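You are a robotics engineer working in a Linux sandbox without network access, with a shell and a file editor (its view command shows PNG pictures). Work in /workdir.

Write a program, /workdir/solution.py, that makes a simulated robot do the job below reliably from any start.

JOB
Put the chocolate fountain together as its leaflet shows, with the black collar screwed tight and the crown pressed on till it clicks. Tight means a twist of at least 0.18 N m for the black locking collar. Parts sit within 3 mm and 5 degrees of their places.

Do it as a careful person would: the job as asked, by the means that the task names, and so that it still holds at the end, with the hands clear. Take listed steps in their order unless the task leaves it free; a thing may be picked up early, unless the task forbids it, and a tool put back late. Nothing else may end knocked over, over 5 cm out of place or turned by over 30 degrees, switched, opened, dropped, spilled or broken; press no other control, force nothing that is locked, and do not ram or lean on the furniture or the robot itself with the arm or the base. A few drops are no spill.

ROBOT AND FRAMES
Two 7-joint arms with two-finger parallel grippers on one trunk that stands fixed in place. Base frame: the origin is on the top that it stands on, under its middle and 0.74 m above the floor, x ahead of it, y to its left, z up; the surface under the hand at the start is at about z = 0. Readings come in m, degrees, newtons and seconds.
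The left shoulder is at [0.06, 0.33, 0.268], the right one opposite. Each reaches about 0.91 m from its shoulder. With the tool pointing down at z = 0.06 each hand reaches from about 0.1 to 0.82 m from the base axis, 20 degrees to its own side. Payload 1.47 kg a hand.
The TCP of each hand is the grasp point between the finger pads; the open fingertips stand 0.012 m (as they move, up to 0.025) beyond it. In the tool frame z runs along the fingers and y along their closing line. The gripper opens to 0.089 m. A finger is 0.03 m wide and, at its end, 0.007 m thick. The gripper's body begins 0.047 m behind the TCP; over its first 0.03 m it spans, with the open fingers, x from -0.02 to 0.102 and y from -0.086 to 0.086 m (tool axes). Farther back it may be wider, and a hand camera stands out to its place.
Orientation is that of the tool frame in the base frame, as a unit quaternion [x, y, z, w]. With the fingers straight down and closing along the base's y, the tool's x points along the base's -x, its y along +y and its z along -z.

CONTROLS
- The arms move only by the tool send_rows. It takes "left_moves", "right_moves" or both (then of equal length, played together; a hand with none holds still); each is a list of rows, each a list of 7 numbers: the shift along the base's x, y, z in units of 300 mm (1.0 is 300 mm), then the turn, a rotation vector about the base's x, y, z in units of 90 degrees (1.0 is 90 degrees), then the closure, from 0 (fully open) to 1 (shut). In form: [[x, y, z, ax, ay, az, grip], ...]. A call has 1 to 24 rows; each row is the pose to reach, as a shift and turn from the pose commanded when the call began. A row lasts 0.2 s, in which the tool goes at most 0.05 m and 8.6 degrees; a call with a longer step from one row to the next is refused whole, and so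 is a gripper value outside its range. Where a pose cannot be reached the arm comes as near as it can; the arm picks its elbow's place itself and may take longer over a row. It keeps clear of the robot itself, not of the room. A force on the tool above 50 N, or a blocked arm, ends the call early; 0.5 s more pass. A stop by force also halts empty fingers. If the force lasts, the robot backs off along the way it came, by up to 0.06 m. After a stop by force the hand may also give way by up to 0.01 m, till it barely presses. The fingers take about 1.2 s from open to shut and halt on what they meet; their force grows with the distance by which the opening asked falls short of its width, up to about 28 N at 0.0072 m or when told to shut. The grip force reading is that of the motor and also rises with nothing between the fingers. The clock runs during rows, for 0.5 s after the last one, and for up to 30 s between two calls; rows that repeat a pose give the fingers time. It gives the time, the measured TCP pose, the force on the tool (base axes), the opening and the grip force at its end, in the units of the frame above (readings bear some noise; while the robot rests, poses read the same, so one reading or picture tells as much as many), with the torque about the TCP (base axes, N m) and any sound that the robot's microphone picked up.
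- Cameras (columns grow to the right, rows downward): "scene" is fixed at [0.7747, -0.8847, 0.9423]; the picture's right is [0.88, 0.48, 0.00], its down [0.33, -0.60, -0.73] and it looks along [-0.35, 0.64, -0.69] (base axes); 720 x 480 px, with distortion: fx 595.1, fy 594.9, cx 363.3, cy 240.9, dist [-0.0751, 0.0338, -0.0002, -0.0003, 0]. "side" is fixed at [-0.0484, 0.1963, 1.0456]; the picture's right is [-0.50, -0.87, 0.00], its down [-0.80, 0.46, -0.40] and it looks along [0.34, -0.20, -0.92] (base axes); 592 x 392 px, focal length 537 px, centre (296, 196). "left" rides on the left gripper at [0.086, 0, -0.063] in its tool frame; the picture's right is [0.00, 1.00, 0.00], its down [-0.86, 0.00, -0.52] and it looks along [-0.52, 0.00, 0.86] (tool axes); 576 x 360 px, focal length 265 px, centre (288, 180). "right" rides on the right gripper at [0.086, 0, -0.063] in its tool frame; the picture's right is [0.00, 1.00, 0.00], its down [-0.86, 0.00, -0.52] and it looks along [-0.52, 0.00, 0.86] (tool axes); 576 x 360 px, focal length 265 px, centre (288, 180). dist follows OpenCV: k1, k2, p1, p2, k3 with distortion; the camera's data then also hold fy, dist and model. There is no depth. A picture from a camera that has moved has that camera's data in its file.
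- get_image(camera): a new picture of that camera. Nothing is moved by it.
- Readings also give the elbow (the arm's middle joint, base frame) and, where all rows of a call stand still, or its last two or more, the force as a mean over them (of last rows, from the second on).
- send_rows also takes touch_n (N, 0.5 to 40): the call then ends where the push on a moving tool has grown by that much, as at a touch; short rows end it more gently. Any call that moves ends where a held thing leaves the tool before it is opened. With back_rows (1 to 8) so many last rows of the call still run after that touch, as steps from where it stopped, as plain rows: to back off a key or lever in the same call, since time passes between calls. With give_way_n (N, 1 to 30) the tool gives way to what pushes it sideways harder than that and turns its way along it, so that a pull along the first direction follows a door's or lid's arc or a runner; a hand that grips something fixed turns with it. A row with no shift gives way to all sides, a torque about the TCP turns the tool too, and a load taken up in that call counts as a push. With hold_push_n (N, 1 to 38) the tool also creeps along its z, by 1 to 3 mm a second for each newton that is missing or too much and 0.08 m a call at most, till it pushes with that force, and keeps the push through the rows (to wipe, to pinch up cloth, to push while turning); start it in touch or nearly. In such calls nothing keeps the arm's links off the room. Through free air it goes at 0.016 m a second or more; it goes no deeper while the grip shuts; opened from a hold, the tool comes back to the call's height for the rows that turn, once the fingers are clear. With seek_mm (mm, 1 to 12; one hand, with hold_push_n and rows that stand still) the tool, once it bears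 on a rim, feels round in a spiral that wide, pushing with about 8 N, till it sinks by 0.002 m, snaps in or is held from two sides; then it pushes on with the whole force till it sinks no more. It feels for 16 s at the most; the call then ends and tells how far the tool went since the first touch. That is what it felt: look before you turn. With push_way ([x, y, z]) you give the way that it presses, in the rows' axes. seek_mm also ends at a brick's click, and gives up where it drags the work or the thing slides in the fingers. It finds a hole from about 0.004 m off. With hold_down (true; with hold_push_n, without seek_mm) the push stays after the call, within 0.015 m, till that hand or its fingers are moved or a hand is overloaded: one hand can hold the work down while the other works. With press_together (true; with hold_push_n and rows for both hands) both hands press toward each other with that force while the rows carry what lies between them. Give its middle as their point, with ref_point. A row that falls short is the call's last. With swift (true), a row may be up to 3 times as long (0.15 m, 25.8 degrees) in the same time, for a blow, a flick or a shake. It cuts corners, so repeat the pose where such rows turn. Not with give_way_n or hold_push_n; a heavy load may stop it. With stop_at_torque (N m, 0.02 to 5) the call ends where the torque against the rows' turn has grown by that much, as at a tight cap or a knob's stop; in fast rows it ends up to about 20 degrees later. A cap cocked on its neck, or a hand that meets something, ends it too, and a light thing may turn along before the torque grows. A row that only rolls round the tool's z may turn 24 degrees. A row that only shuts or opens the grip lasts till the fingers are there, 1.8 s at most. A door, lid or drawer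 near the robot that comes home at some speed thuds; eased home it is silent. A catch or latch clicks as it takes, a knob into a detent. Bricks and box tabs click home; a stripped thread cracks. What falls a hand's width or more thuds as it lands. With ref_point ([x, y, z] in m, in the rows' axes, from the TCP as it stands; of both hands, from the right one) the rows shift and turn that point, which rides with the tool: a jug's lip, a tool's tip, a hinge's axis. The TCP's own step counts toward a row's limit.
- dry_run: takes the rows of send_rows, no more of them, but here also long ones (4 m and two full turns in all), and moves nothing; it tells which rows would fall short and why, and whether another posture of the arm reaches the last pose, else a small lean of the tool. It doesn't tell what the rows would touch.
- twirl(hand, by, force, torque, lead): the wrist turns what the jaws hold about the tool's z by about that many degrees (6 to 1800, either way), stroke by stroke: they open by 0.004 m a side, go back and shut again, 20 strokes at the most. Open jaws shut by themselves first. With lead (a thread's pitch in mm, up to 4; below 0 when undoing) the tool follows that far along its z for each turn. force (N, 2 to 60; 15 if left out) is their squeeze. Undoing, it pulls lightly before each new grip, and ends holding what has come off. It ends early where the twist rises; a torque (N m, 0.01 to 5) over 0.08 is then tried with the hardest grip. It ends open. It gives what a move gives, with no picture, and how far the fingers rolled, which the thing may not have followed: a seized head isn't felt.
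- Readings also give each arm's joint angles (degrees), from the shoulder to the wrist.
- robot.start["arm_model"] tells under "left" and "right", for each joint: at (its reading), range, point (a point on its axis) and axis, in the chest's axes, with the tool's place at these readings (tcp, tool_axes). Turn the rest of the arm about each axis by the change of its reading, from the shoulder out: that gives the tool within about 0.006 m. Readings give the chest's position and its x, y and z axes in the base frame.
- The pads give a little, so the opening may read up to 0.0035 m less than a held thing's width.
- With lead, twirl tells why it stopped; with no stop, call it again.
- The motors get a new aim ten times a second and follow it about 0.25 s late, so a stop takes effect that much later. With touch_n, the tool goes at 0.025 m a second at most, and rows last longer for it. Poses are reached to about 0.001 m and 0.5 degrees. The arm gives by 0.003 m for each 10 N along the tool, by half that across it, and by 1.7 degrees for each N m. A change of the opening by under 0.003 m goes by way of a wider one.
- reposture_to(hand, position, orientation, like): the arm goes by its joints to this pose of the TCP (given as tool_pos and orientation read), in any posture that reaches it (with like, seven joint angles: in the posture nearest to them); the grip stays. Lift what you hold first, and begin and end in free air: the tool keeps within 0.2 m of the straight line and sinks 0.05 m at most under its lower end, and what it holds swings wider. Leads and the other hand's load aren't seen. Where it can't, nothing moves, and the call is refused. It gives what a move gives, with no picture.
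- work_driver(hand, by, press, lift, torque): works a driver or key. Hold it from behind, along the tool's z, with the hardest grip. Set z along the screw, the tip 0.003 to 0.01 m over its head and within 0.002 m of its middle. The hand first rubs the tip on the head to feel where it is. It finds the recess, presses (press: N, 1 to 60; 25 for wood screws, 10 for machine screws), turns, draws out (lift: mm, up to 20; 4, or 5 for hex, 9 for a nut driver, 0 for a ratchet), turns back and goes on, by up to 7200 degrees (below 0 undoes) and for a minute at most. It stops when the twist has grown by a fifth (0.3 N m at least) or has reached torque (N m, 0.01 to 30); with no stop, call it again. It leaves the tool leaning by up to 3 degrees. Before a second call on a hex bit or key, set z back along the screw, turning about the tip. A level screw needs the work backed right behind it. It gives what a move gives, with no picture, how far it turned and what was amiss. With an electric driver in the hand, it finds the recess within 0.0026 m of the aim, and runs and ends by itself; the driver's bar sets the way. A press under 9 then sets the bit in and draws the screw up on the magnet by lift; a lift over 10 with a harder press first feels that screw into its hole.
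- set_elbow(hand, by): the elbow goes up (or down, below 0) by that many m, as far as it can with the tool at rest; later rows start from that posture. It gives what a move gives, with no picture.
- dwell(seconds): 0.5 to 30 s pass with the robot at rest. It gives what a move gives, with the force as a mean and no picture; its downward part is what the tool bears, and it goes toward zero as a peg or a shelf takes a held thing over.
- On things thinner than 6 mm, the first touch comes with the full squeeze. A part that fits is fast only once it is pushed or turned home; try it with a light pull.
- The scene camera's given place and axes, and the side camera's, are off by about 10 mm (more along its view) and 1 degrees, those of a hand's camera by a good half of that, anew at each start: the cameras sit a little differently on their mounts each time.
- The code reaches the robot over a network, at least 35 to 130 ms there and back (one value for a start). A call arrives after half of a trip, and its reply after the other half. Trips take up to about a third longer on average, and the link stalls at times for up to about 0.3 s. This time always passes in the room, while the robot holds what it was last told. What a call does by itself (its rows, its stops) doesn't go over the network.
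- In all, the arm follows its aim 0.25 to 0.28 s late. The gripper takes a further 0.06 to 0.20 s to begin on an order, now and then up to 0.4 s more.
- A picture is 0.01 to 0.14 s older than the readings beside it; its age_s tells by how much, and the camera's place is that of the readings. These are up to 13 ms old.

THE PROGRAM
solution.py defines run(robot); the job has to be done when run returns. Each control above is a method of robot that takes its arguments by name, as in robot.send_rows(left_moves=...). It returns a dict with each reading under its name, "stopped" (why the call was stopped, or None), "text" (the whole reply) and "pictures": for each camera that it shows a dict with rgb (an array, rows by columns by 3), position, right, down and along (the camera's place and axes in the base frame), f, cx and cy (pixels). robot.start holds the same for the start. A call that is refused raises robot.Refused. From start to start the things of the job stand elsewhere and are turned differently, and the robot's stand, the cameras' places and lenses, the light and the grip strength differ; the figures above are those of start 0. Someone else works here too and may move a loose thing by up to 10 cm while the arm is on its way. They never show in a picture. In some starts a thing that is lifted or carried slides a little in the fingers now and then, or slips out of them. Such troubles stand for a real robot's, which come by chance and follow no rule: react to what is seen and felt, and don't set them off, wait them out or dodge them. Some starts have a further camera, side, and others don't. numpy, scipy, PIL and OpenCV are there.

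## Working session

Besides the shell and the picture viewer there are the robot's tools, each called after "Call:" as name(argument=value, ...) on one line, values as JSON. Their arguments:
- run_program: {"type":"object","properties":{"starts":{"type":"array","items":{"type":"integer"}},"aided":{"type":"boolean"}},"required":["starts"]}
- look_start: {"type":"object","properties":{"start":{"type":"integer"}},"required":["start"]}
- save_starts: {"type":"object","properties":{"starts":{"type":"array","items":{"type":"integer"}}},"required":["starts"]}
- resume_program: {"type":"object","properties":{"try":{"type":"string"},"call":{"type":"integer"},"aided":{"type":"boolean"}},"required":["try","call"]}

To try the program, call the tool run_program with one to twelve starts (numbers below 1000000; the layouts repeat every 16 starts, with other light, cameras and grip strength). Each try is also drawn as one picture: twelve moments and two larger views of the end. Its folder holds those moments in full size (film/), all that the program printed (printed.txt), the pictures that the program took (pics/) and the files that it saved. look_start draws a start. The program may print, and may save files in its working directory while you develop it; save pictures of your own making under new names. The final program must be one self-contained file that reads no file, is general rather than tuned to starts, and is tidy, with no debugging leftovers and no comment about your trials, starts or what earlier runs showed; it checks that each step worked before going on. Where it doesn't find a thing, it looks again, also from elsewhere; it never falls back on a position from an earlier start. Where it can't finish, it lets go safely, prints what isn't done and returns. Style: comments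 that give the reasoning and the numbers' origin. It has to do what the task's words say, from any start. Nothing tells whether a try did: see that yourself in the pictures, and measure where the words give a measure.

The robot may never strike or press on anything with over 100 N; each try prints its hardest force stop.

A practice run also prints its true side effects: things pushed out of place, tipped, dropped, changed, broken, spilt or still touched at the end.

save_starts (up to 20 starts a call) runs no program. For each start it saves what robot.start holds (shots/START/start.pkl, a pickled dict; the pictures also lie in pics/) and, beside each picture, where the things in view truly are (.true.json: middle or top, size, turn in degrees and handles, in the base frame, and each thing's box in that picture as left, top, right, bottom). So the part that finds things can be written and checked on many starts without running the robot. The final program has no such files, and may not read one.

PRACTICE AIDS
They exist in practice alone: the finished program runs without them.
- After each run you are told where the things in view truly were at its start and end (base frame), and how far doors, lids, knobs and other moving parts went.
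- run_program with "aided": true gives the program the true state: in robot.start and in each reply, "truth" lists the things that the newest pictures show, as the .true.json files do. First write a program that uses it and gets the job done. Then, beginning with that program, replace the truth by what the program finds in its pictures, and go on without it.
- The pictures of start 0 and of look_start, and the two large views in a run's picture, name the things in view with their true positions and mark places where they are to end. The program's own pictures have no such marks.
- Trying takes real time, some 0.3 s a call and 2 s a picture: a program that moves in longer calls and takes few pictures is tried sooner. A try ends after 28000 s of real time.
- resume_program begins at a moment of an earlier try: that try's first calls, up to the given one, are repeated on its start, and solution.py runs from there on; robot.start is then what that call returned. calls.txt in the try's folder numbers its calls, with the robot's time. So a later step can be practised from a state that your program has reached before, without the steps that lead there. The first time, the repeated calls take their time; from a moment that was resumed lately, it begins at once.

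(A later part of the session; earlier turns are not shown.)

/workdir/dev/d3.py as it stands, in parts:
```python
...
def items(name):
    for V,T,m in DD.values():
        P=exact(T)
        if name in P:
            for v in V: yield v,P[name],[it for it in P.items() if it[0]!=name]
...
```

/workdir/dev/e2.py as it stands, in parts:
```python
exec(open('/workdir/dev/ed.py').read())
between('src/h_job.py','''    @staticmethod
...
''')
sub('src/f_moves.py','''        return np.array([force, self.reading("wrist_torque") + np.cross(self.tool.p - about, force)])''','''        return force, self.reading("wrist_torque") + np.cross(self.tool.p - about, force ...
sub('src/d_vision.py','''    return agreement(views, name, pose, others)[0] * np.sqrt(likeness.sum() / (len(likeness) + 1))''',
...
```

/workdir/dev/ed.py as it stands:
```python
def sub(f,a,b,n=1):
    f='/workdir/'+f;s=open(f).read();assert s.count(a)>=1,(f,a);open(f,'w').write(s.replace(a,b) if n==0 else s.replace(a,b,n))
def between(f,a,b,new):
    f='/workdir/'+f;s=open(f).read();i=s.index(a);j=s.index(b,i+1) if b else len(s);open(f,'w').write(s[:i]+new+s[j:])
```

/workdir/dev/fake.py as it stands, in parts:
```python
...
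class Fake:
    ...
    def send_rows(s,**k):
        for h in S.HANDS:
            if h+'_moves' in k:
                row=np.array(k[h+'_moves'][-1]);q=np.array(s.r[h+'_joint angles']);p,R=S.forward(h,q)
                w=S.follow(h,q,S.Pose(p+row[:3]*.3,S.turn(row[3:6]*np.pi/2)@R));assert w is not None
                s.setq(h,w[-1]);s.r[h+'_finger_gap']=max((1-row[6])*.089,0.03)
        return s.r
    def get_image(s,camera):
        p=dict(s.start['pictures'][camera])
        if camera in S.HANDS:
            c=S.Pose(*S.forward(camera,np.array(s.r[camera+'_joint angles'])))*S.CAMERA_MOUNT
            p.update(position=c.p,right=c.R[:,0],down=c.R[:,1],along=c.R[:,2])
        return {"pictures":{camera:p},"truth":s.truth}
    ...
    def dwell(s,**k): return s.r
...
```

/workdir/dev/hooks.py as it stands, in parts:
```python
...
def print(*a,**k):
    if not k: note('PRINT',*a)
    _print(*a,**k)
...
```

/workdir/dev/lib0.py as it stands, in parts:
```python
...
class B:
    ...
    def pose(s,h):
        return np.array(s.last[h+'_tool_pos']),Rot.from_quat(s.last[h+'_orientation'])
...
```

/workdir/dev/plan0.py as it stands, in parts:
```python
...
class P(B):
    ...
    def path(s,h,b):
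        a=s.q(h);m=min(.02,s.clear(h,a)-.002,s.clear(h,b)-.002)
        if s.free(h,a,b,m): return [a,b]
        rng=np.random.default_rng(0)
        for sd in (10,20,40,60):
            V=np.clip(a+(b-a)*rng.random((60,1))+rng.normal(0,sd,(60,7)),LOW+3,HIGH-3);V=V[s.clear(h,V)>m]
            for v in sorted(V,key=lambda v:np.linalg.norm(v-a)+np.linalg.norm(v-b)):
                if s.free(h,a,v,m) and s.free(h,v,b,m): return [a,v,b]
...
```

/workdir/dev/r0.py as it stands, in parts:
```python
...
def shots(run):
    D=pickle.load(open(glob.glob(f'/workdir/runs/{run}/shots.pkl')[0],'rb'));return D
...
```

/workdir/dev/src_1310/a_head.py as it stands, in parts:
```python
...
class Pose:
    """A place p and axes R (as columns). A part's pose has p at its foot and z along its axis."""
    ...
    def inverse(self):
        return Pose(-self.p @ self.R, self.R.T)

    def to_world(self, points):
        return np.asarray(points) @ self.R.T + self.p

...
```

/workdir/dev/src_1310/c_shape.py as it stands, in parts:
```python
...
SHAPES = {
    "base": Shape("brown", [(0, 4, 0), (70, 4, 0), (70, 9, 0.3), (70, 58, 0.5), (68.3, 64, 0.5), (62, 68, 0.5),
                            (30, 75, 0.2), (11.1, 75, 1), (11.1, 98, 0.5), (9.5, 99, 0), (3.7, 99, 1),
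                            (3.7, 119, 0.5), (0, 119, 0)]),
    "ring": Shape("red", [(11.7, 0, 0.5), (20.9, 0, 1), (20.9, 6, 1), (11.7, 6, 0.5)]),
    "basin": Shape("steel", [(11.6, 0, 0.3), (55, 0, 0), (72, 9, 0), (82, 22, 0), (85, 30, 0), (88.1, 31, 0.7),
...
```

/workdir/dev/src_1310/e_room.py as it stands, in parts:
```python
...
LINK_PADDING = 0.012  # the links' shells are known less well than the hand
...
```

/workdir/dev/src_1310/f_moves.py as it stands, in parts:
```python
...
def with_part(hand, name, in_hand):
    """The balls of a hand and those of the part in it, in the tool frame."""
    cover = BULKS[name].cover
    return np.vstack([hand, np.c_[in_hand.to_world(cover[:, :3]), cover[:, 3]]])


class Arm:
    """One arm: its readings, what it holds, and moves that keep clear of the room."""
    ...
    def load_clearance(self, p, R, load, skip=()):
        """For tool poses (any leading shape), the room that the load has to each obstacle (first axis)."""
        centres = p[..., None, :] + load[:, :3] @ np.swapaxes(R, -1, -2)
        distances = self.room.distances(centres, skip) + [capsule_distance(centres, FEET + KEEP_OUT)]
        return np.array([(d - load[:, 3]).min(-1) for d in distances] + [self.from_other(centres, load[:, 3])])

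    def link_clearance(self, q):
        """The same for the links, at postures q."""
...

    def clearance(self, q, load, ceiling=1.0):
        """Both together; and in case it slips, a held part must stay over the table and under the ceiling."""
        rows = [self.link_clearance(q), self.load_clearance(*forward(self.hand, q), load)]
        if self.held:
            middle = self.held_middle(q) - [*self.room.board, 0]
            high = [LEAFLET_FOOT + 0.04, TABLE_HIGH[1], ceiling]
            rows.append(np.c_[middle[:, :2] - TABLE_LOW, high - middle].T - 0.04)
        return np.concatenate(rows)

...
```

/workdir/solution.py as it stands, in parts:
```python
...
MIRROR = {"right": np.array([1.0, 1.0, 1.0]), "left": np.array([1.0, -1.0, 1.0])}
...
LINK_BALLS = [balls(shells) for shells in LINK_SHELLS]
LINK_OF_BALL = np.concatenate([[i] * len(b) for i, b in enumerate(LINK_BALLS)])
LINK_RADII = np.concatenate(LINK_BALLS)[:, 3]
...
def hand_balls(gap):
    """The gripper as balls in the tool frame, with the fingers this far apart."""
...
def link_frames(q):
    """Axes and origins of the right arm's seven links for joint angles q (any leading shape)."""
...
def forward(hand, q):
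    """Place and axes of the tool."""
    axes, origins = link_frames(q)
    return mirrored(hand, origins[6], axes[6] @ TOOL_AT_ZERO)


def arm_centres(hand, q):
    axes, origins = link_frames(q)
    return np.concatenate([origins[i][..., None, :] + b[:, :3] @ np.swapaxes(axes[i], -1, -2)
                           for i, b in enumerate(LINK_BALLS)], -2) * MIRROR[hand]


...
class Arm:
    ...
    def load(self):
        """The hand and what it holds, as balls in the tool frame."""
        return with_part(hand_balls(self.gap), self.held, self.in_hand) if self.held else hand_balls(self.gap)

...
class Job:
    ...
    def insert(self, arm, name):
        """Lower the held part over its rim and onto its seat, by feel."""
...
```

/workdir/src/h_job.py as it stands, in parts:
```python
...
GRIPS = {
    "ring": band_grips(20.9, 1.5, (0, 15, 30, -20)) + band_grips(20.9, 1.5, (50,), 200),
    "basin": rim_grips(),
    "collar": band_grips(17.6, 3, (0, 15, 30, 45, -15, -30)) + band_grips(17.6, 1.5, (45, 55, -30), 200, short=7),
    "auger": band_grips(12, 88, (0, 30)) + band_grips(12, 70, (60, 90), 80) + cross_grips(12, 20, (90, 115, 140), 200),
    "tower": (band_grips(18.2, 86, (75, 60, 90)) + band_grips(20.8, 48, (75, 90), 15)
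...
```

View /workdir/dev/v.png

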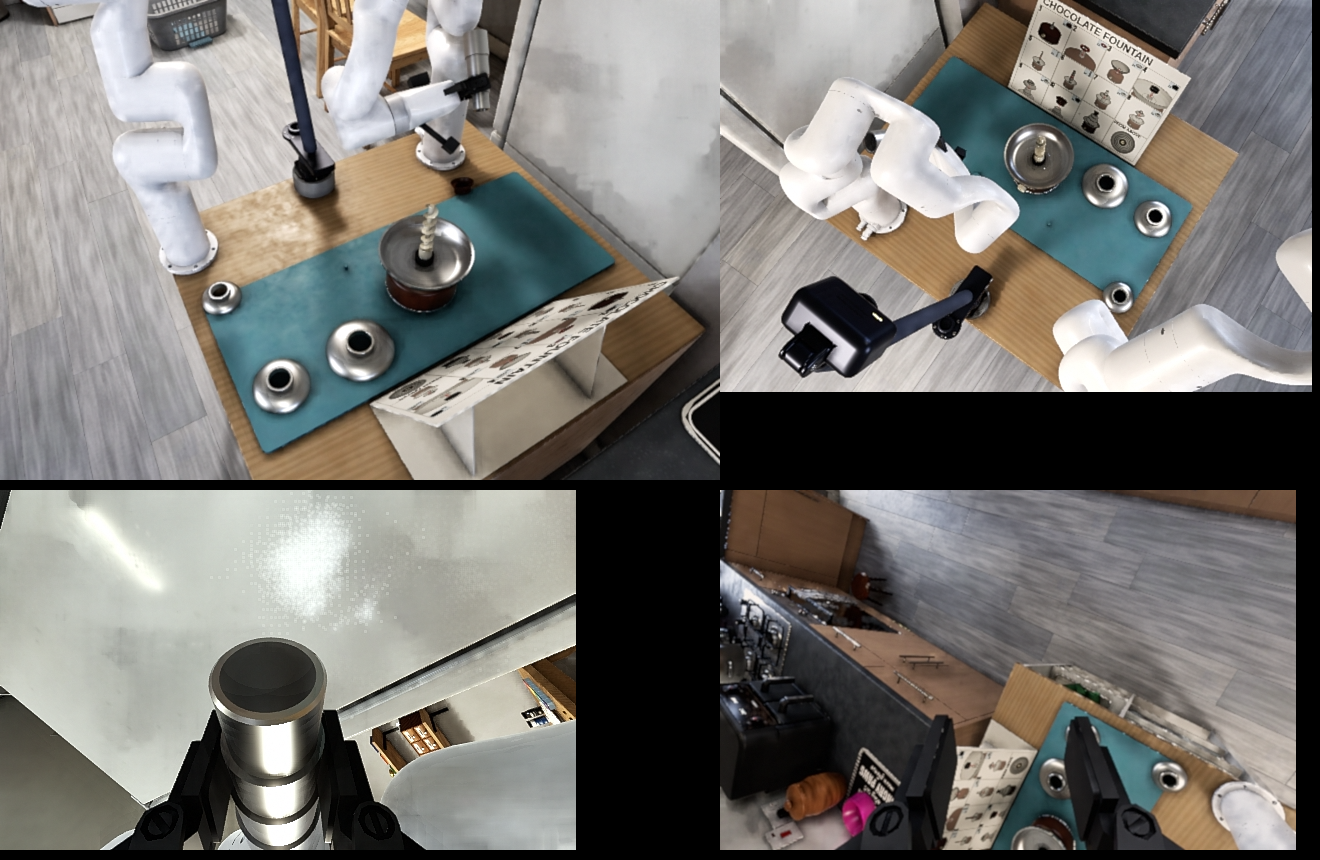

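```bash
cd /workdir; cat > /tmp/t1.py <<'EOF'
import sys;sys.path.insert(0,'/workdir')
from solution import *
np.set_printoptions(precision=3,suppress=True,linewidth=200)
q=np.array([115.3, 0.5, -37.5, 145.9, -31.2, 130.1, 30.3]);h='left'
p,R=forward(h,q);print(p)
c=arm_centres(h,q);hb=hand_balls(0.0365);w=p+hb[:,:3]@R.T
D=np.linalg.norm(w[:,None]-c[None],axis=-1)-hb[:,3:]-LINK_RADII
for l in range(5):
    d=D[:,LINK_OF_BALL==l];i,j=np.unravel_index(d.argmin(),d.shape);print(l,d.min(),hb[i],c[LINK_OF_BALL==l][j])
near,far=LINK_OF_BALL<=1,LINK_OF_BALL==5
ends=np.vstack([c[far],p]);print(np.linalg.norm(ends[:,None]-c[near],axis=-1).min(1)-.11)
print(len(hb),len(c))
# all postures ever logged: how near the hand came to its own shoulder links
import glob,pickle
out=[]
for f in sorted(glob.glob('runs/04[0-8]*/shots.pkl')):
    for d in pickle.load(open(f,'rb')):
        q=d['q'];p,R=forward(d['hand'],q);c=arm_centres(d['hand'],q);hb=hand_balls(round(d['gap'],3));w=p+hb[:,:3]@R.T
        D=np.linalg.norm(w[:,None]-c[None],axis=-1)-hb[:,3:]-LINK_RADII
        out.append([D[:,LINK_OF_BALL==l].min() for l in range(5)])
out=np.array(out);print(len(out));print(np.sort(out,0)[:12])
EOF
python3 /tmp/t1.py
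```

```text
[0.198 0.274 0.29 ]
0 0.06687167700565727 [ 0.     0.061 -0.049  0.012] [0.06  0.33  0.268]
1 0.1294436168055434 [-0.013  0.022  0.021  0.004] [0.059 0.329 0.418]
2 0.17734624933178061 [-0.045  0.    -0.092  0.021] [0.062 0.314 0.498]
3 0.10304966666481992 [-0.045  0.    -0.108  0.021] [0.105 0.118 0.456]
4 0.054134969251312566 [ 0.    -0.01  -0.13   0.041] [0.144 0.023 0.325]
[0.199 0.196 0.198 0.168 0.145 0.123 0.041]
94 34
2198
[[0.034 0.022 0.133 0.072 0.047]
 [0.035 0.022 0.175 0.082 0.052]
 [0.036 0.027 0.185 0.088 0.052]
 [0.036 0.031 0.186 0.09  0.052]
 [0.036 0.036 0.186 0.09  0.052]
 [0.036 0.043 0.186 0.091 0.052]
 [0.036 0.044 0.186 0.095 0.052]
 [0.037 0.045 0.186 0.095 0.052]
 [0.037 0.045 0.186 0.096 0.052]
 [0.039 0.046 0.186 0.098 0.052]
 [0.043 0.047 0.187 0.098 0.052]
 [0.048 0.047 0.187 0.103 0.052]]
```

```bash
cd /workdir; cat runs/051_start152/pics/218_scene.json | head -c 700; cat > /tmp/t2.py <<'EOF'
import sys,json;sys.path.insert(0,'/workdir')
from solution import *
from PIL import Image,ImageDraw
Q={'left':np.array([115.3, 0.5, -37.5, 145.9, -31.2, 130.1, 30.3]),'right':np.array([-25.3, -20.2, 0.0, 70.3, 0.3, 89.8, 47.8])}
def centres(hand,q,flip):
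    axes, origins = link_frames(q)
    return np.concatenate([origins[i] + (b[:, :3]*[1,flip,1]) @ axes[i].T for i, b in enumerate(LINK_BALLS)], -2) * MIRROR[hand]
W=Image.new('RGB',(1600,1300))
for col,flip in enumerate((1,-1)):
  for row,(n,box) in enumerate((('218_scene',(60,0,540,300)),('219_side',(0,30,380,390)))):
    im=Image.open('runs/051_start152/pics/%s.png'%n).convert('RGB');J=json.load(open('runs/051_start152/pics/%s.json'%n));k=800/(box[2]-box[0])
    im=im.crop(box);im=im.resize((800,int(im.height*k)),Image.LANCZOS);d=ImageDraw.Draw(im)
    for h,q in Q.items():
        c=centres(h,q,flip if h=='left' else 1)-J['position'];x,y,z=c@J['right'],c@J['down'],c@J['along']
        for u,v,r,l in zip(J['cx']+J['f']*x/z,J['cy']+J['f']*y/z,J['f']*LINK_RADII/z,LINK_OF_BALL):
            u,v,r=(u-box[0])*k,(v-box[1])*k,r*k;d.ellipse((u-r,v-r,u+r,v+r),outline=['red','lime','blue','magenta','orange','cyan'][l])
    W.paste(im,(800*col,510*row))
W.save('dev/v.png')
EOF
python3 /tmp/t2.py
```

```text
{"position": [0.8293, -0.3208, 0.7979], "right": [0.4982, 0.8671, 0.0], "down": [0.6595, -0.3789, -0.6492], "along": [-0.5629, 0.3234, -0.7606], "f": 493.1, "cx": 363.3, "cy": 240.9, "fy": 493.0, "dist": [-0.0751, 0.0338, -0.0002, -0.0003, 0], "model": "radial", "age_s": 0.082}
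```

View /workdir/dev/v.png

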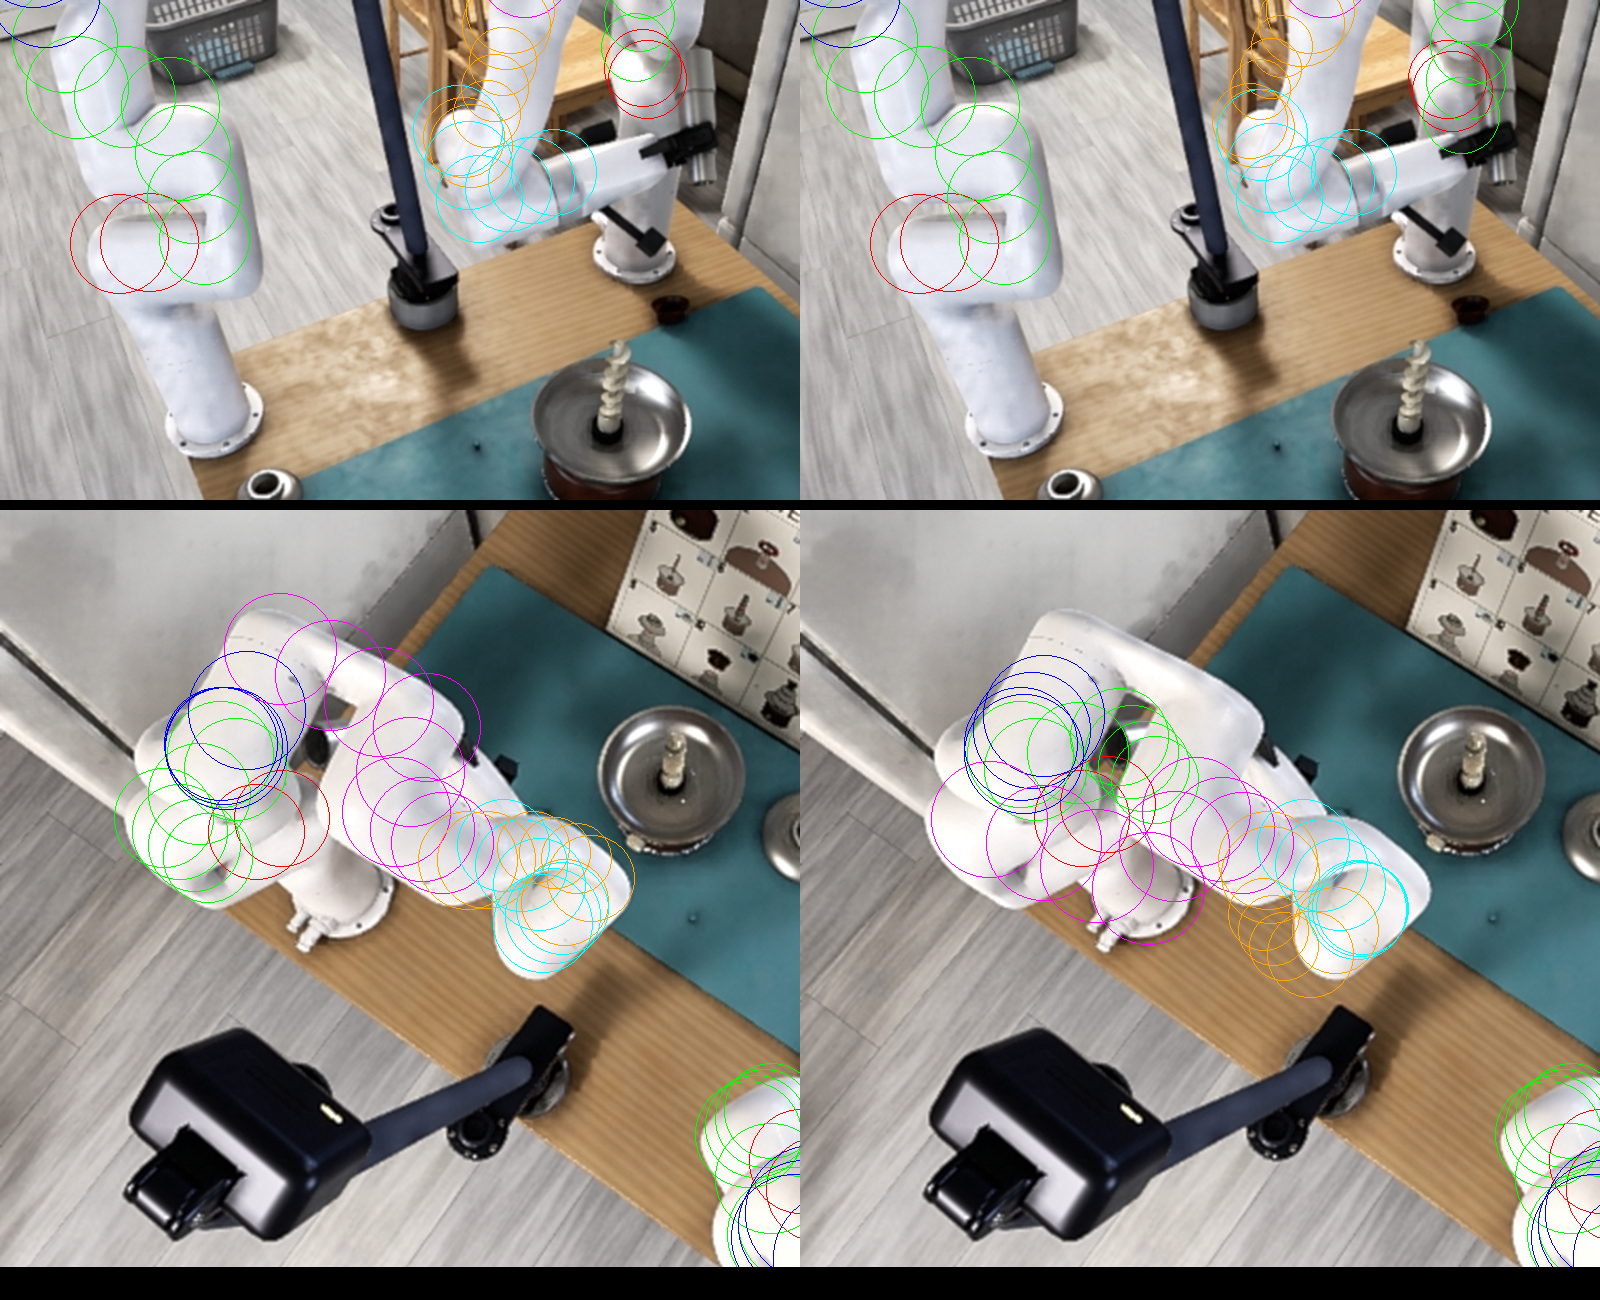

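```bash
cd /workdir; grep -h -B3 -A3 "was blocked" runs/00[267]_start0/printed.txt | cut -c1-400 | head -50; grep -l "leant" runs/*/log.txt runs/*/printed.txt; grep -h "leant" runs/*/log.txt | cut -c1-300 | head; grep -h "carried gap 3[56]" runs/048*/log.txt | head -8; python3 - <<'EOF'
import pickle,glob,numpy as np
Q={'left':[],'right':[]}
for f in sorted(glob.glob('runs/0[34]*/shots.pkl')):
    for d in pickle.load(open(f,'rb')): Q[d['hand']].append(d['q'])
for h,q in Q.items():
    q=np.array(q);print(h,len(q));print(np.percentile(q,[0,1,50,99,100],axis=0).round())
EOF
```

```text
chest axes: [[1.0, 0.0, 0.0], [0.0, 1.0, 0.0], [0.0, 0.0, 1.0]]
hardest press of base, trunk or arm so far: 46 N
stops so far: 1
stopped in row 3 (left hand): the arm was blocked (forearm on something outside); the commanded pose is now the measured one ['stopped', 'text', 'clock', 'left_tool_pos', 'left_orientation', 'left_wrist_force', 'left_wrist_torque', 'left_finger_gap', 'left_grasp_force', 'left_joint angles', 'left_elbow', 'right_tool_pos', 'right_orientation', 'right_wrist_force', 'right_wrist_torque', 'right_finge
2.1819663047790527
taken ['stopped', 'text', 'taken', 'truth', 'pictures']
 t=3.9 right [ 0.5419 -0.1102  0.2674] rot [ -0.1 -17.6  -0.1] F [0.0, -0.1, -0.2] T [0.0, 0.01, 0.01] gap 0.0888 gf 0.0 J [62.6, -1.2, -35.1, 116.6, -11.6, 49.2, -146.1] stop None
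--
    ~~~~~~~~^^^^^^^^^^^^^^
  File "solution.py", line 725, in travel
    raise Trouble("the %s arm was stopped on its way: %s" % (self.hand, reply["stopped"]))
<run_path>.Trouble: the left arm was stopped on its way: stopped (left hand): the arm was blocked; the commanded pose is now the measured one
--
[  46.   -2.  -33.   70.  -15.   60. -133.] [0.63 0.26 0.67] 1 0.04375228718903923
[  20.   -5.    5.   70.    0.  100. -150.] [0.46 0.14 0.56] 1 0.0576844926706887
  REP left dt 11.8 [158.  35. -72. 162. 126. -22. 150.] -> [ 157.   61. -105.  161.  143.    0.  156.] got [ 157.   61. -105.  160.  144.    0.  155.] None
  REP left dt 4.0 [ 157.   61. -105.  160.  144.    0.  155.] -> [ 157.   88. -138.  159.  159.   23.  162.] got [ 61. -22. -27. 136. 155. -30. 148.] stopped (left hand): the arm was blocked (forearm on something outside); the commanded pose is now the measured one
the left arm was stopped on its way: stopped (left hand): the arm was blocked (forearm on something outside); the commanded pose is now the measured one
 t=85.9 left [408.6 173.4 239.8] z [ 0.52 -0.28 -0.81] F [ 0.5 -0.6 -0.3] T [0.03 0.01 0.03] gap 0.0886 gf 0.1 q [ 61. -22. -27. 136. 155. -30. 148.] stop stopped (left hand): the arm was blocked (forearm on something outside); the commanded pose is now the measured one {'the left forearm leant on something, up to 135 N': '', 'hardest press of base, trunk or arm so far': '84 N', 'stops so far': 1,
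[108.   -19.53 292.34 206.73 207.94 226.21 275.96 263.83 410.59 536.35 325.47 526.42 133.7  229.58 388.82 239.1  176.45  66.09 193.57 234.94 175.23 334.01 336.83 128.18
 167.86 161.83 313.09 457.26 267.77 456.79 264.28 246.04 364.16 238.94  18.79]
runs/002_start0/printed.txt
runs/007_start0/printed.txt
runs/051_start152/printed.txt
 233  388    carried gap 35.1 q [ 104.   19.  -73.  120. -122.  -45.  -79.] F [ 0.7 -0.2 -0.4]
 460  891    carried gap 36.1 q [ -27.   17.   48.  102.   54.  101. -118.] F [-0.9 -0.9 -2.2]
 186  324    carried gap 35.0 q [ 76.  -6. -34. 129.  -4.  55. -76.] F [-0.4  0.2 -0.6]
 440  808    carried gap 36.3 q [116.   8. -44. 110. -59. 105. 122.] F [ 0.5  0.4 -1.9]
 183  324    carried gap 35.6 q [ 27.  13.  20. 106.  -4.  76.   3.] F [0.5 0.  0.2]
 487  898    carried gap 36.5 q [ -13.   15.   32.  100.   57.  104. -119.] F [ 0.4  0.4 -1.5]
 200  339    carried gap 35.5 q [ 19.   2.  27. 122.  -1.  56. -58.] F [0.9 0.2 0.4]
 236  417    carried gap 35.9 q [ 11.   9.  33. 116.  12.  57.  82.] F [-0.2  0.3  0.1]
left 1767
[[ -52.  -54.  -93.   27.  -96.   17. -162.]
 [ -28.  -46.  -53.   50.  -60.   35. -152.]
 [  28.    7.   14.  114.    3.   76.   16.]
 [  86.   58.   60.  146.   54.  127.  152.]
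 [ 124.   78.   84.  157.   72.  147.  155.]]
right 1951
[[-115.  -55.  -73.   43. -122.  -52. -168.]
 [ -43.  -41.  -40.   64.  -48.   36. -152.]
 [   9.    5.   26.  121.   10.   76.  -79.]
 [  87.   53.   64.  149.   65.  114.  152.]
 [ 128.   72.  110.  156.   84.  130.  153.]]
```

```bash
cd /workdir; ls runs/051_start152 runs/051_start152/film; python3 -c "
import pickle
s=pickle.load(open('shots/0/start.pkl','rb'));print(s['arm_model']['left'])"
```

```text
runs/051_start152:
calls.txt
film
film.png
pics
printed.txt
solution.py

runs/051_start152/film:
00_0s.png
01_16s.png
02_39s.png
03_57s.png
04_79s.png
05_103s.png
06_125s.png
07_158s.png
08_188s.png
09_263s.png
10_356s.png
11_394s.png
{'at': [62.73, -13.25, -33.45, 119.45, -7.64, 71.8, -147.6], 'range': [[-175.0, 175.0], [-116.0, 118.0], [-175.0, 175.0], [-3.0, 181.0], [-175.0, 175.0], [-95.0, 178.0], [-175.0, 175.0]], 'point': [[0.06, 0.33, 0.0], [0.06, 0.33, 0.0], [0.0292, 0.3897, 0.2852], [0.0745, 0.365, 0.2953], [0.375, 0.1866, 0.2614], [0.375, 0.1866, 0.2614], [0.4392, 0.1459, 0.1644]], 'axis': [[0.0, 0.0, -1.0], [0.8889, 0.4582, 0.0], [0.105, -0.2037, -0.9734], [0.4958, 0.8592, -0.1263], [-0.8023, 0.5089, 0.3121], [0.5356, 0.8445, 0.0], [-0.0003, 0.0001, 1.0]], 'slides': [False, False, False, False, False, False, False], 'tcp': [0.4393, 0.1459, 0.0146], 'tool_axes': [[-1.0, -0.0002, -0.0003], [-0.0002, 1.0, -0.0001], [0.0003, -0.0001, -1.0]]}
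```

```bash
cd /workdir; cat > solution.py <<'EOF'
import numpy as np
def show(t,r):
    print(t,{k[5:]:v for k,v in r.items() if k.startswith('left_') and k[5:] in('tool_pos','wrist_force','wrist_torque','mean force','joint angles')},r.get('stopped'),[l for l in r['text'].split('\n') if 'lean' in l or 'short' in l or 'press' in l])
def run(robot):
    show('dwell',robot.dwell(seconds=1))
    show('out',robot.send_rows(left_moves=[[.02/.3,0,0,0,0,0,1]]*4))
    show('back',robot.send_rows(left_moves=[[-.002*k/.3,0,0,0,0,0,1] for k in range(1,11)],touch_n=3))
    print(robot.dry_run(left_moves=[[-.005*k/.3,.002*k/.3,0,0,0,0,1] for k in range(1,20)])['text'][:700])
    for i in range(4):
        r=robot.send_rows(left_moves=[[-.001*k/.3,0.0004*k/.3,0,0,0,0,1] for k in range(1,21)],touch_n=2.5);show('in',r)
        if r['stopped']: break
    robot.get_image(camera='scene');robot.get_image(camera='left')
EOF
```

```text
(no output)
```

Call:
resume_program(try="050_start152", call=181)

```text
start 152: the program ran to its end; ended at 401 s after 7 calls; force stops 0; side effects: choc tower is still touched; picture: runs/052_start152/film.png
truly, at the start (base frame, m): red sealing ring middle [0.27, 0.177, 0.019], turned -90.0 degrees; steel chocolate basin middle [0.43, 0.252, 0.026], turned -90.0 degrees; cream auger middle [0.275, -0.058, 0.073], turned -90.0 degrees; stepped steel tower middle [0.071, -0.163, 0.022], turned -94.0 degrees; large steel tier middle [0.45, -0.123, 0.025], turned -90.0 degrees; medium steel tier middle [0.445, -0.276, 0.024], turned -90.0 degrees; small steel tier middle [0.218, -0.307, 0.023], turned 55.0 degrees; black locking collar middle [0.2, 0.393, 0.013], turned -168.0 degrees; brown crown cup middle [0.2, 0.293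, 0.018], turned -90.0 degrees; chocolate fountain base middle [0.38, 0.052, 0.069], turned -90.0 degrees; teal fountain board middle [0.375, 0.052, 0.011], turned -90.0 degrees; chocolate fountain leaflet middle [0.644, 0.052, 0.133], turned -90.0 degrees
truly, at the end (base frame, m): steel chocolate basin middle [0.386, 0.053, 0.106], turned -106.0 degrees; cream auger middle [0.386, 0.052, 0.173], turned -135.0 degrees; stepped steel tower middle [0.184, 0.294, 0.311], turned 18.0 degrees; large steel tier middle [0.45, -0.123, 0.025], turned -90.0 degrees; medium steel tier middle [0.445, -0.276, 0.024], turned -90.0 degrees; small steel tier middle [0.218, -0.307, 0.023], turned 55.0 degrees; black locking collar middle [0.385, 0.052, 0.1], turned -106.0 degrees; brown crown cup middle [0.2, 0.293, 0.018], turned -90.0 degrees; chocolate fountain base middle [0.38, 0.052, 0.069], turned -90.0 degrees; teal fountain board middle [0.375, 0.052, 0.011], turned -90.0 degrees
dwell {'tool_pos': [0.1977, 0.2738, 0.2903], 'wrist_force': [5.1, -1.1, -5.3], 'mean force': [5.24, -2.08, -4.83], 'wrist_torque': [-0.05, -0.05, -0.06], 'joint angles': [115.3, 0.5, -37.5, 145.9, -31.2, 130.1, 30.3]} None ['the left upper arm leant on something, up to 8 N']
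out {'tool_pos': [0.2165, 0.2742, 0.2911], 'wrist_force': [-0.2, -0.2, -1.1], 'mean force': [0.41, -0.16, -1.37], 'wrist_torque': [-0.04, -0.01, -0.01], 'joint angles': [113.4, 1.2, -38.5, 145.4, -34.8, 129.0, 28.0]} None ['the left upper arm leant on something, up to 7 N']
back {'tool_pos': [0.1991, 0.2745, 0.2908], 'wrist_force': [1.4, 0.1, -1.4], 'wrist_torque': [-0.03, 0.06, -0.03], 'joint angles': [114.3, 0.3, -36.6, 146.0, -31.5, 130.2, 30.0]} stopped in row 10 (left hand): the force on the tool changed by as much as was asked; the commanded pose now lies on the row's line, as far along as the tool got ['the left upper arm leant on something, up to 6 N']
left hand would fall short: row 9, 10, 11, 12, 13, 14, 15, 16, 17, 18, 19 (row 9: the arm would meet the robot's body; short by 0.003 m and 0.0 degrees; no clear posture reaches the last pose from here)
in {'tool_pos': [0.1989, 0.2745, 0.2903], 'wrist_force': [0.9, 0.4, -1.9], 'wrist_torque': [-0.04, 0.01, 0.02], 'joint angles': [114.2, 0.4, -36.6, 146.0, -31.4, 130.1, 30.0]} stopped in row 2 (left hand): the force on the tool changed by as much as was asked; the commanded pose now lies on the row's line, as far along as the tool got ['the left upper arm leant on something, up to 5 N']
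```

```bash
cd /workdir; cp dev/final_1312.py solution.py
```

```text
(no output)
```

```bash
cd /workdir; cat > /tmp/e3.py <<'EOF'
exec(open('/workdir/dev/ed.py').read())
f='src/f_moves.py'
sub(f,'''    def clearance(self, q, load, ceiling=1.0):
        """Both together; and in case it slips, a held part must stay over the table and under the ceiling."""
        rows = [self.link_clearance(q), self.load_clearance(*forward(self.hand, q), load)]
''','''    def own_clearance(self, q, load):
        """The load's room to the arm that bears it: in a folded posture a long part reaches the upper arm."""
        (p, R), own = forward(self.hand, q), LINK_OF_BALL <= 3
        links = (arm_centres(self.hand, q)[:, own] - p[:, None]) @ R
        apart = distance_matrix(links.reshape(-1, 3), load[:, :3]) - load[:, 3]
        return (apart.min(1).reshape(len(q), -1) - LINK_RADII[own] - LINK_PADDING).min(1)

    def clearance(self, q, load, ceiling=1.0):
        """All three together; and in case it slips, a held part must stay over the table and under the ceiling."""
        rows = [self.link_clearance(q), self.load_clearance(*forward(self.hand, q), load), [self.own_clearance(q, load)]]
''')
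EOF
python3 /tmp/e3.py; grep -n "distance_matrix\|cdist" src/*.py; (cat src/[a-h]_*.py) > /tmp/sol.py; cat > /tmp/t3.py <<'EOF'
import sys;sys.path.insert(0,'/tmp')
from sol import *
q=np.array([[115.3, 0.5, -37.5, 145.9, -31.2, 130.1, 30.3],[113.4, 1.2, -38.5, 145.4, -34.8, 129.0, 28.0]])
a=Arm(None,'left',None)
for g in GRIPS['tower'][:6:2]:
    load=with_part(hand_balls(.0365),'tower',g.pose.inverse());p,R=forward('left',q[0]);print(len(load),a.own_clearance(q,load)+LINK_PADDING,(Pose(p,R)*g.pose.inverse()).to_world(SHAPES['tower'].middle))
load=with_part(hand_balls(.007),'basin',GRIPS['basin'][0].pose.inverse());print(len(load))
t=time.time()
for i in range(100): a.own_clearance(np.repeat(q,6,0),load)
print((time.time()-t)*10,'ms')
EOF
python3 /tmp/t3.py; for s in 151 155 157; do dev/cl.sh 050_start$s 130 260; ls runs/050_start$s/pics | grep png | tr '\n' ' ' | sed 's/.png//g'; echo; done
```

```text
src/a_head.py:17:from scipy.spatial import distance_matrix
src/f_moves.py:111:        apart = distance_matrix(links.reshape(-1, 3), load[:, :3]) - load[:, 3]
src/g_scout.py:38:    to_other = (distance_matrix(line.reshape(-1, 3), other[:, :3]) - other[:, 3]).reshape(len(line), -1)
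154 [0.03976005 0.05183492] [0.18151311 0.2944839  0.31218866]
154 [0.04032916 0.05618657] [0.18424885 0.30151725 0.31231883]
154 [0.04045962 0.05454744] [0.18077902 0.28560618 0.3096449 ]
218
1.3207697868347168 ms
78 130.1 rp;79 132.4 rp;80 134.4 sr;81 134.7 IMG;82 136.3 sr;83 138.2 sr;84 139.8 sr;85 141.0 sr;86 141.3 IMG;87 144.0 rp;88 144.3 IMG;89 148.2 sr;90 148.6 IMG;91 150.3 sr;92 151.4 sr;93 156.2 sr;94 157.6 sr;95 159.8 sr;96 160.1 IMG;97 162.4 rp;98 163.9 rp;99 168.9 rp;100 170.7 rp;101 172.7 sr;102 173.0 IMG;103 174.4 sr;104 176.6 sr;105 178.6 sr;106 180.3 sr;107 181.7 sr;108 183.4 rp;109 185.2 rp;110 187.7 rp;111 189.2 rp;112 189.5 IMG;113 191.5 rp;114 193.2 rp;115 194.8 rp;116 196.5 rp;117 196.9 IMG;118 199.8 rp;119 202.2 rp;120 202.6 IMG;121 204.4 rp;122 206.0 rp;123 210.7 rp;124 212.2 rp;125 213.1 sr;126 213.5 IMG;127 214.8 sr;128 217.0 sr;129 218.6 sr;130 219.8 sr;131 221.9 rp;132 223.6 rp;133 225.4 sr;134 227.3 sr;135 227.7 IMG;136 229.4 sr;137 230.6 sr;138 233.9 sr;139 235.4 sr;140 237.6 sr;141 239.6 sr;142 240.9 sr;143 242.3 sr;144 242.7 IMG;145 244.3 rp;146 245.6 rp;147 247.6 rp;148 249.3 rp;149 251.7 rp;150 253.3 sr;151 253.7 IMG;152 254.9 sr;153 257.1 sr;154 258.1 sr;
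000_left 000_right 000_scene 000_side 008_left 014_left 018_left 023_right 027_right 029_right 032_right 037_right 040_right 045_left 050_left 056_left 064_right 071_right 081_right 093_right 101_left 106_left 109_left 111_left 118_left 125_right 137_left 142_left 146_left 153_right 163_right 173_right 181_left 200_left 204_left 211_left 220_left 225_right 236_left 245_left 259_left 267_right 276_right 282_left 292_right 299_right 307_right 320_right 325_right 334_right 341_right 349_left 358_left 368_left 375_right 383_right 388_left 396_right 
78 130.1 IMG;79 132.5 sr;80 132.8 IMG;81 136.1 sr;82 136.5 IMG;83 138.1 sr;84 139.3 sr;85 144.7 sr;86 146.1 sr;87 147.3 sr;88 147.7 IMG;89 149.9 rp;90 151.2 rp;91 155.4 rp;92 157.7 rp;93 160.0 rp;94 162.1 sr;95 162.5 IMG;96 163.8 sr;97 165.8 sr;98 167.6 sr;99 169.4 sr;100 170.8 sr;101 173.2 rp;102 175.8 rp;103 178.0 rp;104 180.4 rp;105 182.6 rp;106 182.9 IMG;107 184.8 rp;108 187.3 rp;109 189.0 rp;110 190.7 rp;111 191.0 IMG;112 194.2 rp;113 195.8 rp;114 197.3 rp;115 197.6 IMG;116 199.5 rp;117 201.9 rp;118 205.6 rp;119 207.1 rp;120 208.4 rp;121 210.1 sr;122 210.5 IMG;123 211.9 sr;124 213.8 sr;125 215.4 sr;126 216.7 sr;127 218.2 rp;128 219.6 sr;129 221.6 sr;130 222.0 IMG;131 223.1 sr;132 224.2 sr;133 227.5 sr;134 229.2 sr;135 231.3 sr;136 233.6 sr;137 235.0 sr;138 236.5 sr;139 236.8 IMG;140 238.8 rp;141 240.7 rp;142 243.1 rp;143 244.8 rp;144 246.2 sr;145 246.6 IMG;146 247.9 sr;147 250.1 sr;148 251.1 sr;
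000_left 000_right 000_scene 000_side 007_left 010_left 013_left 018_right 022_right 024_right 027_right 032_right 035_right 039_left 043_left 048_left 054_right 062_right 073_right 080_right 089_left 095_left 097_left 099_left 102_left 109_left 117_right 131_left 136_left 141_left 149_right 158_right 168_right 175_left 192_left 199_left 207_left 214_right 222_left 230_right 241_right 244_left 260_right 273_right 282_right 289_right 294_right 303_right 315_right 320_left 329_left 339_left 348_right 357_right 360_left 373_right 
79 130.4 rp;80 133.2 sr;81 133.5 IMG;82 135.2 sr;83 137.2 sr;84 138.8 sr;85 140.1 sr;86 140.4 IMG;87 142.3 rp;88 142.7 IMG;89 145.2 sr;90 145.5 IMG;91 148.8 sr;92 149.1 IMG;93 150.9 sr;94 152.1 sr;95 156.4 sr;96 158.0 sr;97 160.1 sr;98 162.3 sr;99 164.7 sr;100 166.0 sr;101 167.2 sr;102 167.6 IMG;103 169.8 rp;104 171.3 rp;105 176.5 rp;106 179.1 rp;107 180.2 sr;108 180.6 IMG;109 181.9 sr;110 184.2 sr;111 186.0 sr;112 187.8 sr;113 189.3 sr;114 191.7 rp;115 194.1 rp;116 196.6 rp;117 198.2 rp;118 198.5 IMG;119 200.3 rp;120 200.6 IMG;121 203.2 rp;122 204.9 rp;123 205.3 IMG;124 207.1 rp;125 208.6 rp;126 210.1 rp;127 211.6 rp;128 216.5 rp;129 218.9 rp;130 220.6 sr;131 221.0 IMG;132 222.2 sr;133 224.4 sr;134 226.0 sr;135 227.2 sr;136 228.8 rp;137 229.5 rp;138 230.6 sr;139 232.4 sr;140 234.8 rp;141 237.2 rp;142 239.2 rp;143 239.6 IMG;144 241.2 rp;145 242.7 rp;146 243.0 IMG;147 245.9 rp;148 246.2 IMG;149 248.5 rp;150 249.9 rp;151 254.1 rp;152 256.5 rp;153 257.4 sr;154 257.8 IMG;155 259.1 sr;
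000_left 000_right 000_scene 000_side 008_left 014_left 018_left 023_right 027_right 029_right 032_right 037_right 040_right 045_left 047_left 053_left 060_right 067_right 077_right 090_right 101_left 107_left 109_left 112_left 114_left 126_left 134_right 145_left 148_left 151_left 160_right 174_left 177_left 179_left 186_right 196_right 206_right 214_left 230_left 237_left 245_left 248_right 256_left 270_left 281_left 284_right 293_left 304_right 312_right 320_right 324_right 332_right 342_right 347_left 357_left 366_left 371_right 381_right 385_left 396_right 
```

```bash
cd /workdir; python3 - <<'EOF'
from PIL import Image
import json
rows=[('151',['125_right','137_left','153_right']),('155',['117_right','131_left','149_right']),('157',['134_right','145_left','160_right'])]
W=Image.new('RGB',(576*3,360*3))
for r,(s,L) in enumerate(rows):
    for c,n in enumerate(L):
        W.paste(Image.open(f'runs/050_start{s}/pics/{n}.png'),(576*c,360*r));print(s,n,json.load(open(f'runs/050_start{s}/pics/{n}.json'))['position'])
W.save('dev/v.png')
EOF
```

```text
151 125_right [0.2521, 0.2205, 0.1498]
151 137_left [0.2477, 0.1435, 0.3198]
151 153_right [0.1238, 0.1958, 0.1506]
155 117_right [0.0368, 0.1283, 0.1472]
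155 131_left [0.1915, 0.0697, 0.3203]
155 149_right [0.0255, 0.1443, 0.1815]
157 134_right [0.3181, 0.2728, 0.1591]
157 145_left [0.2876, 0.2824, 0.3224]
157 160_right [0.4133, 0.2711, 0.1593]
```

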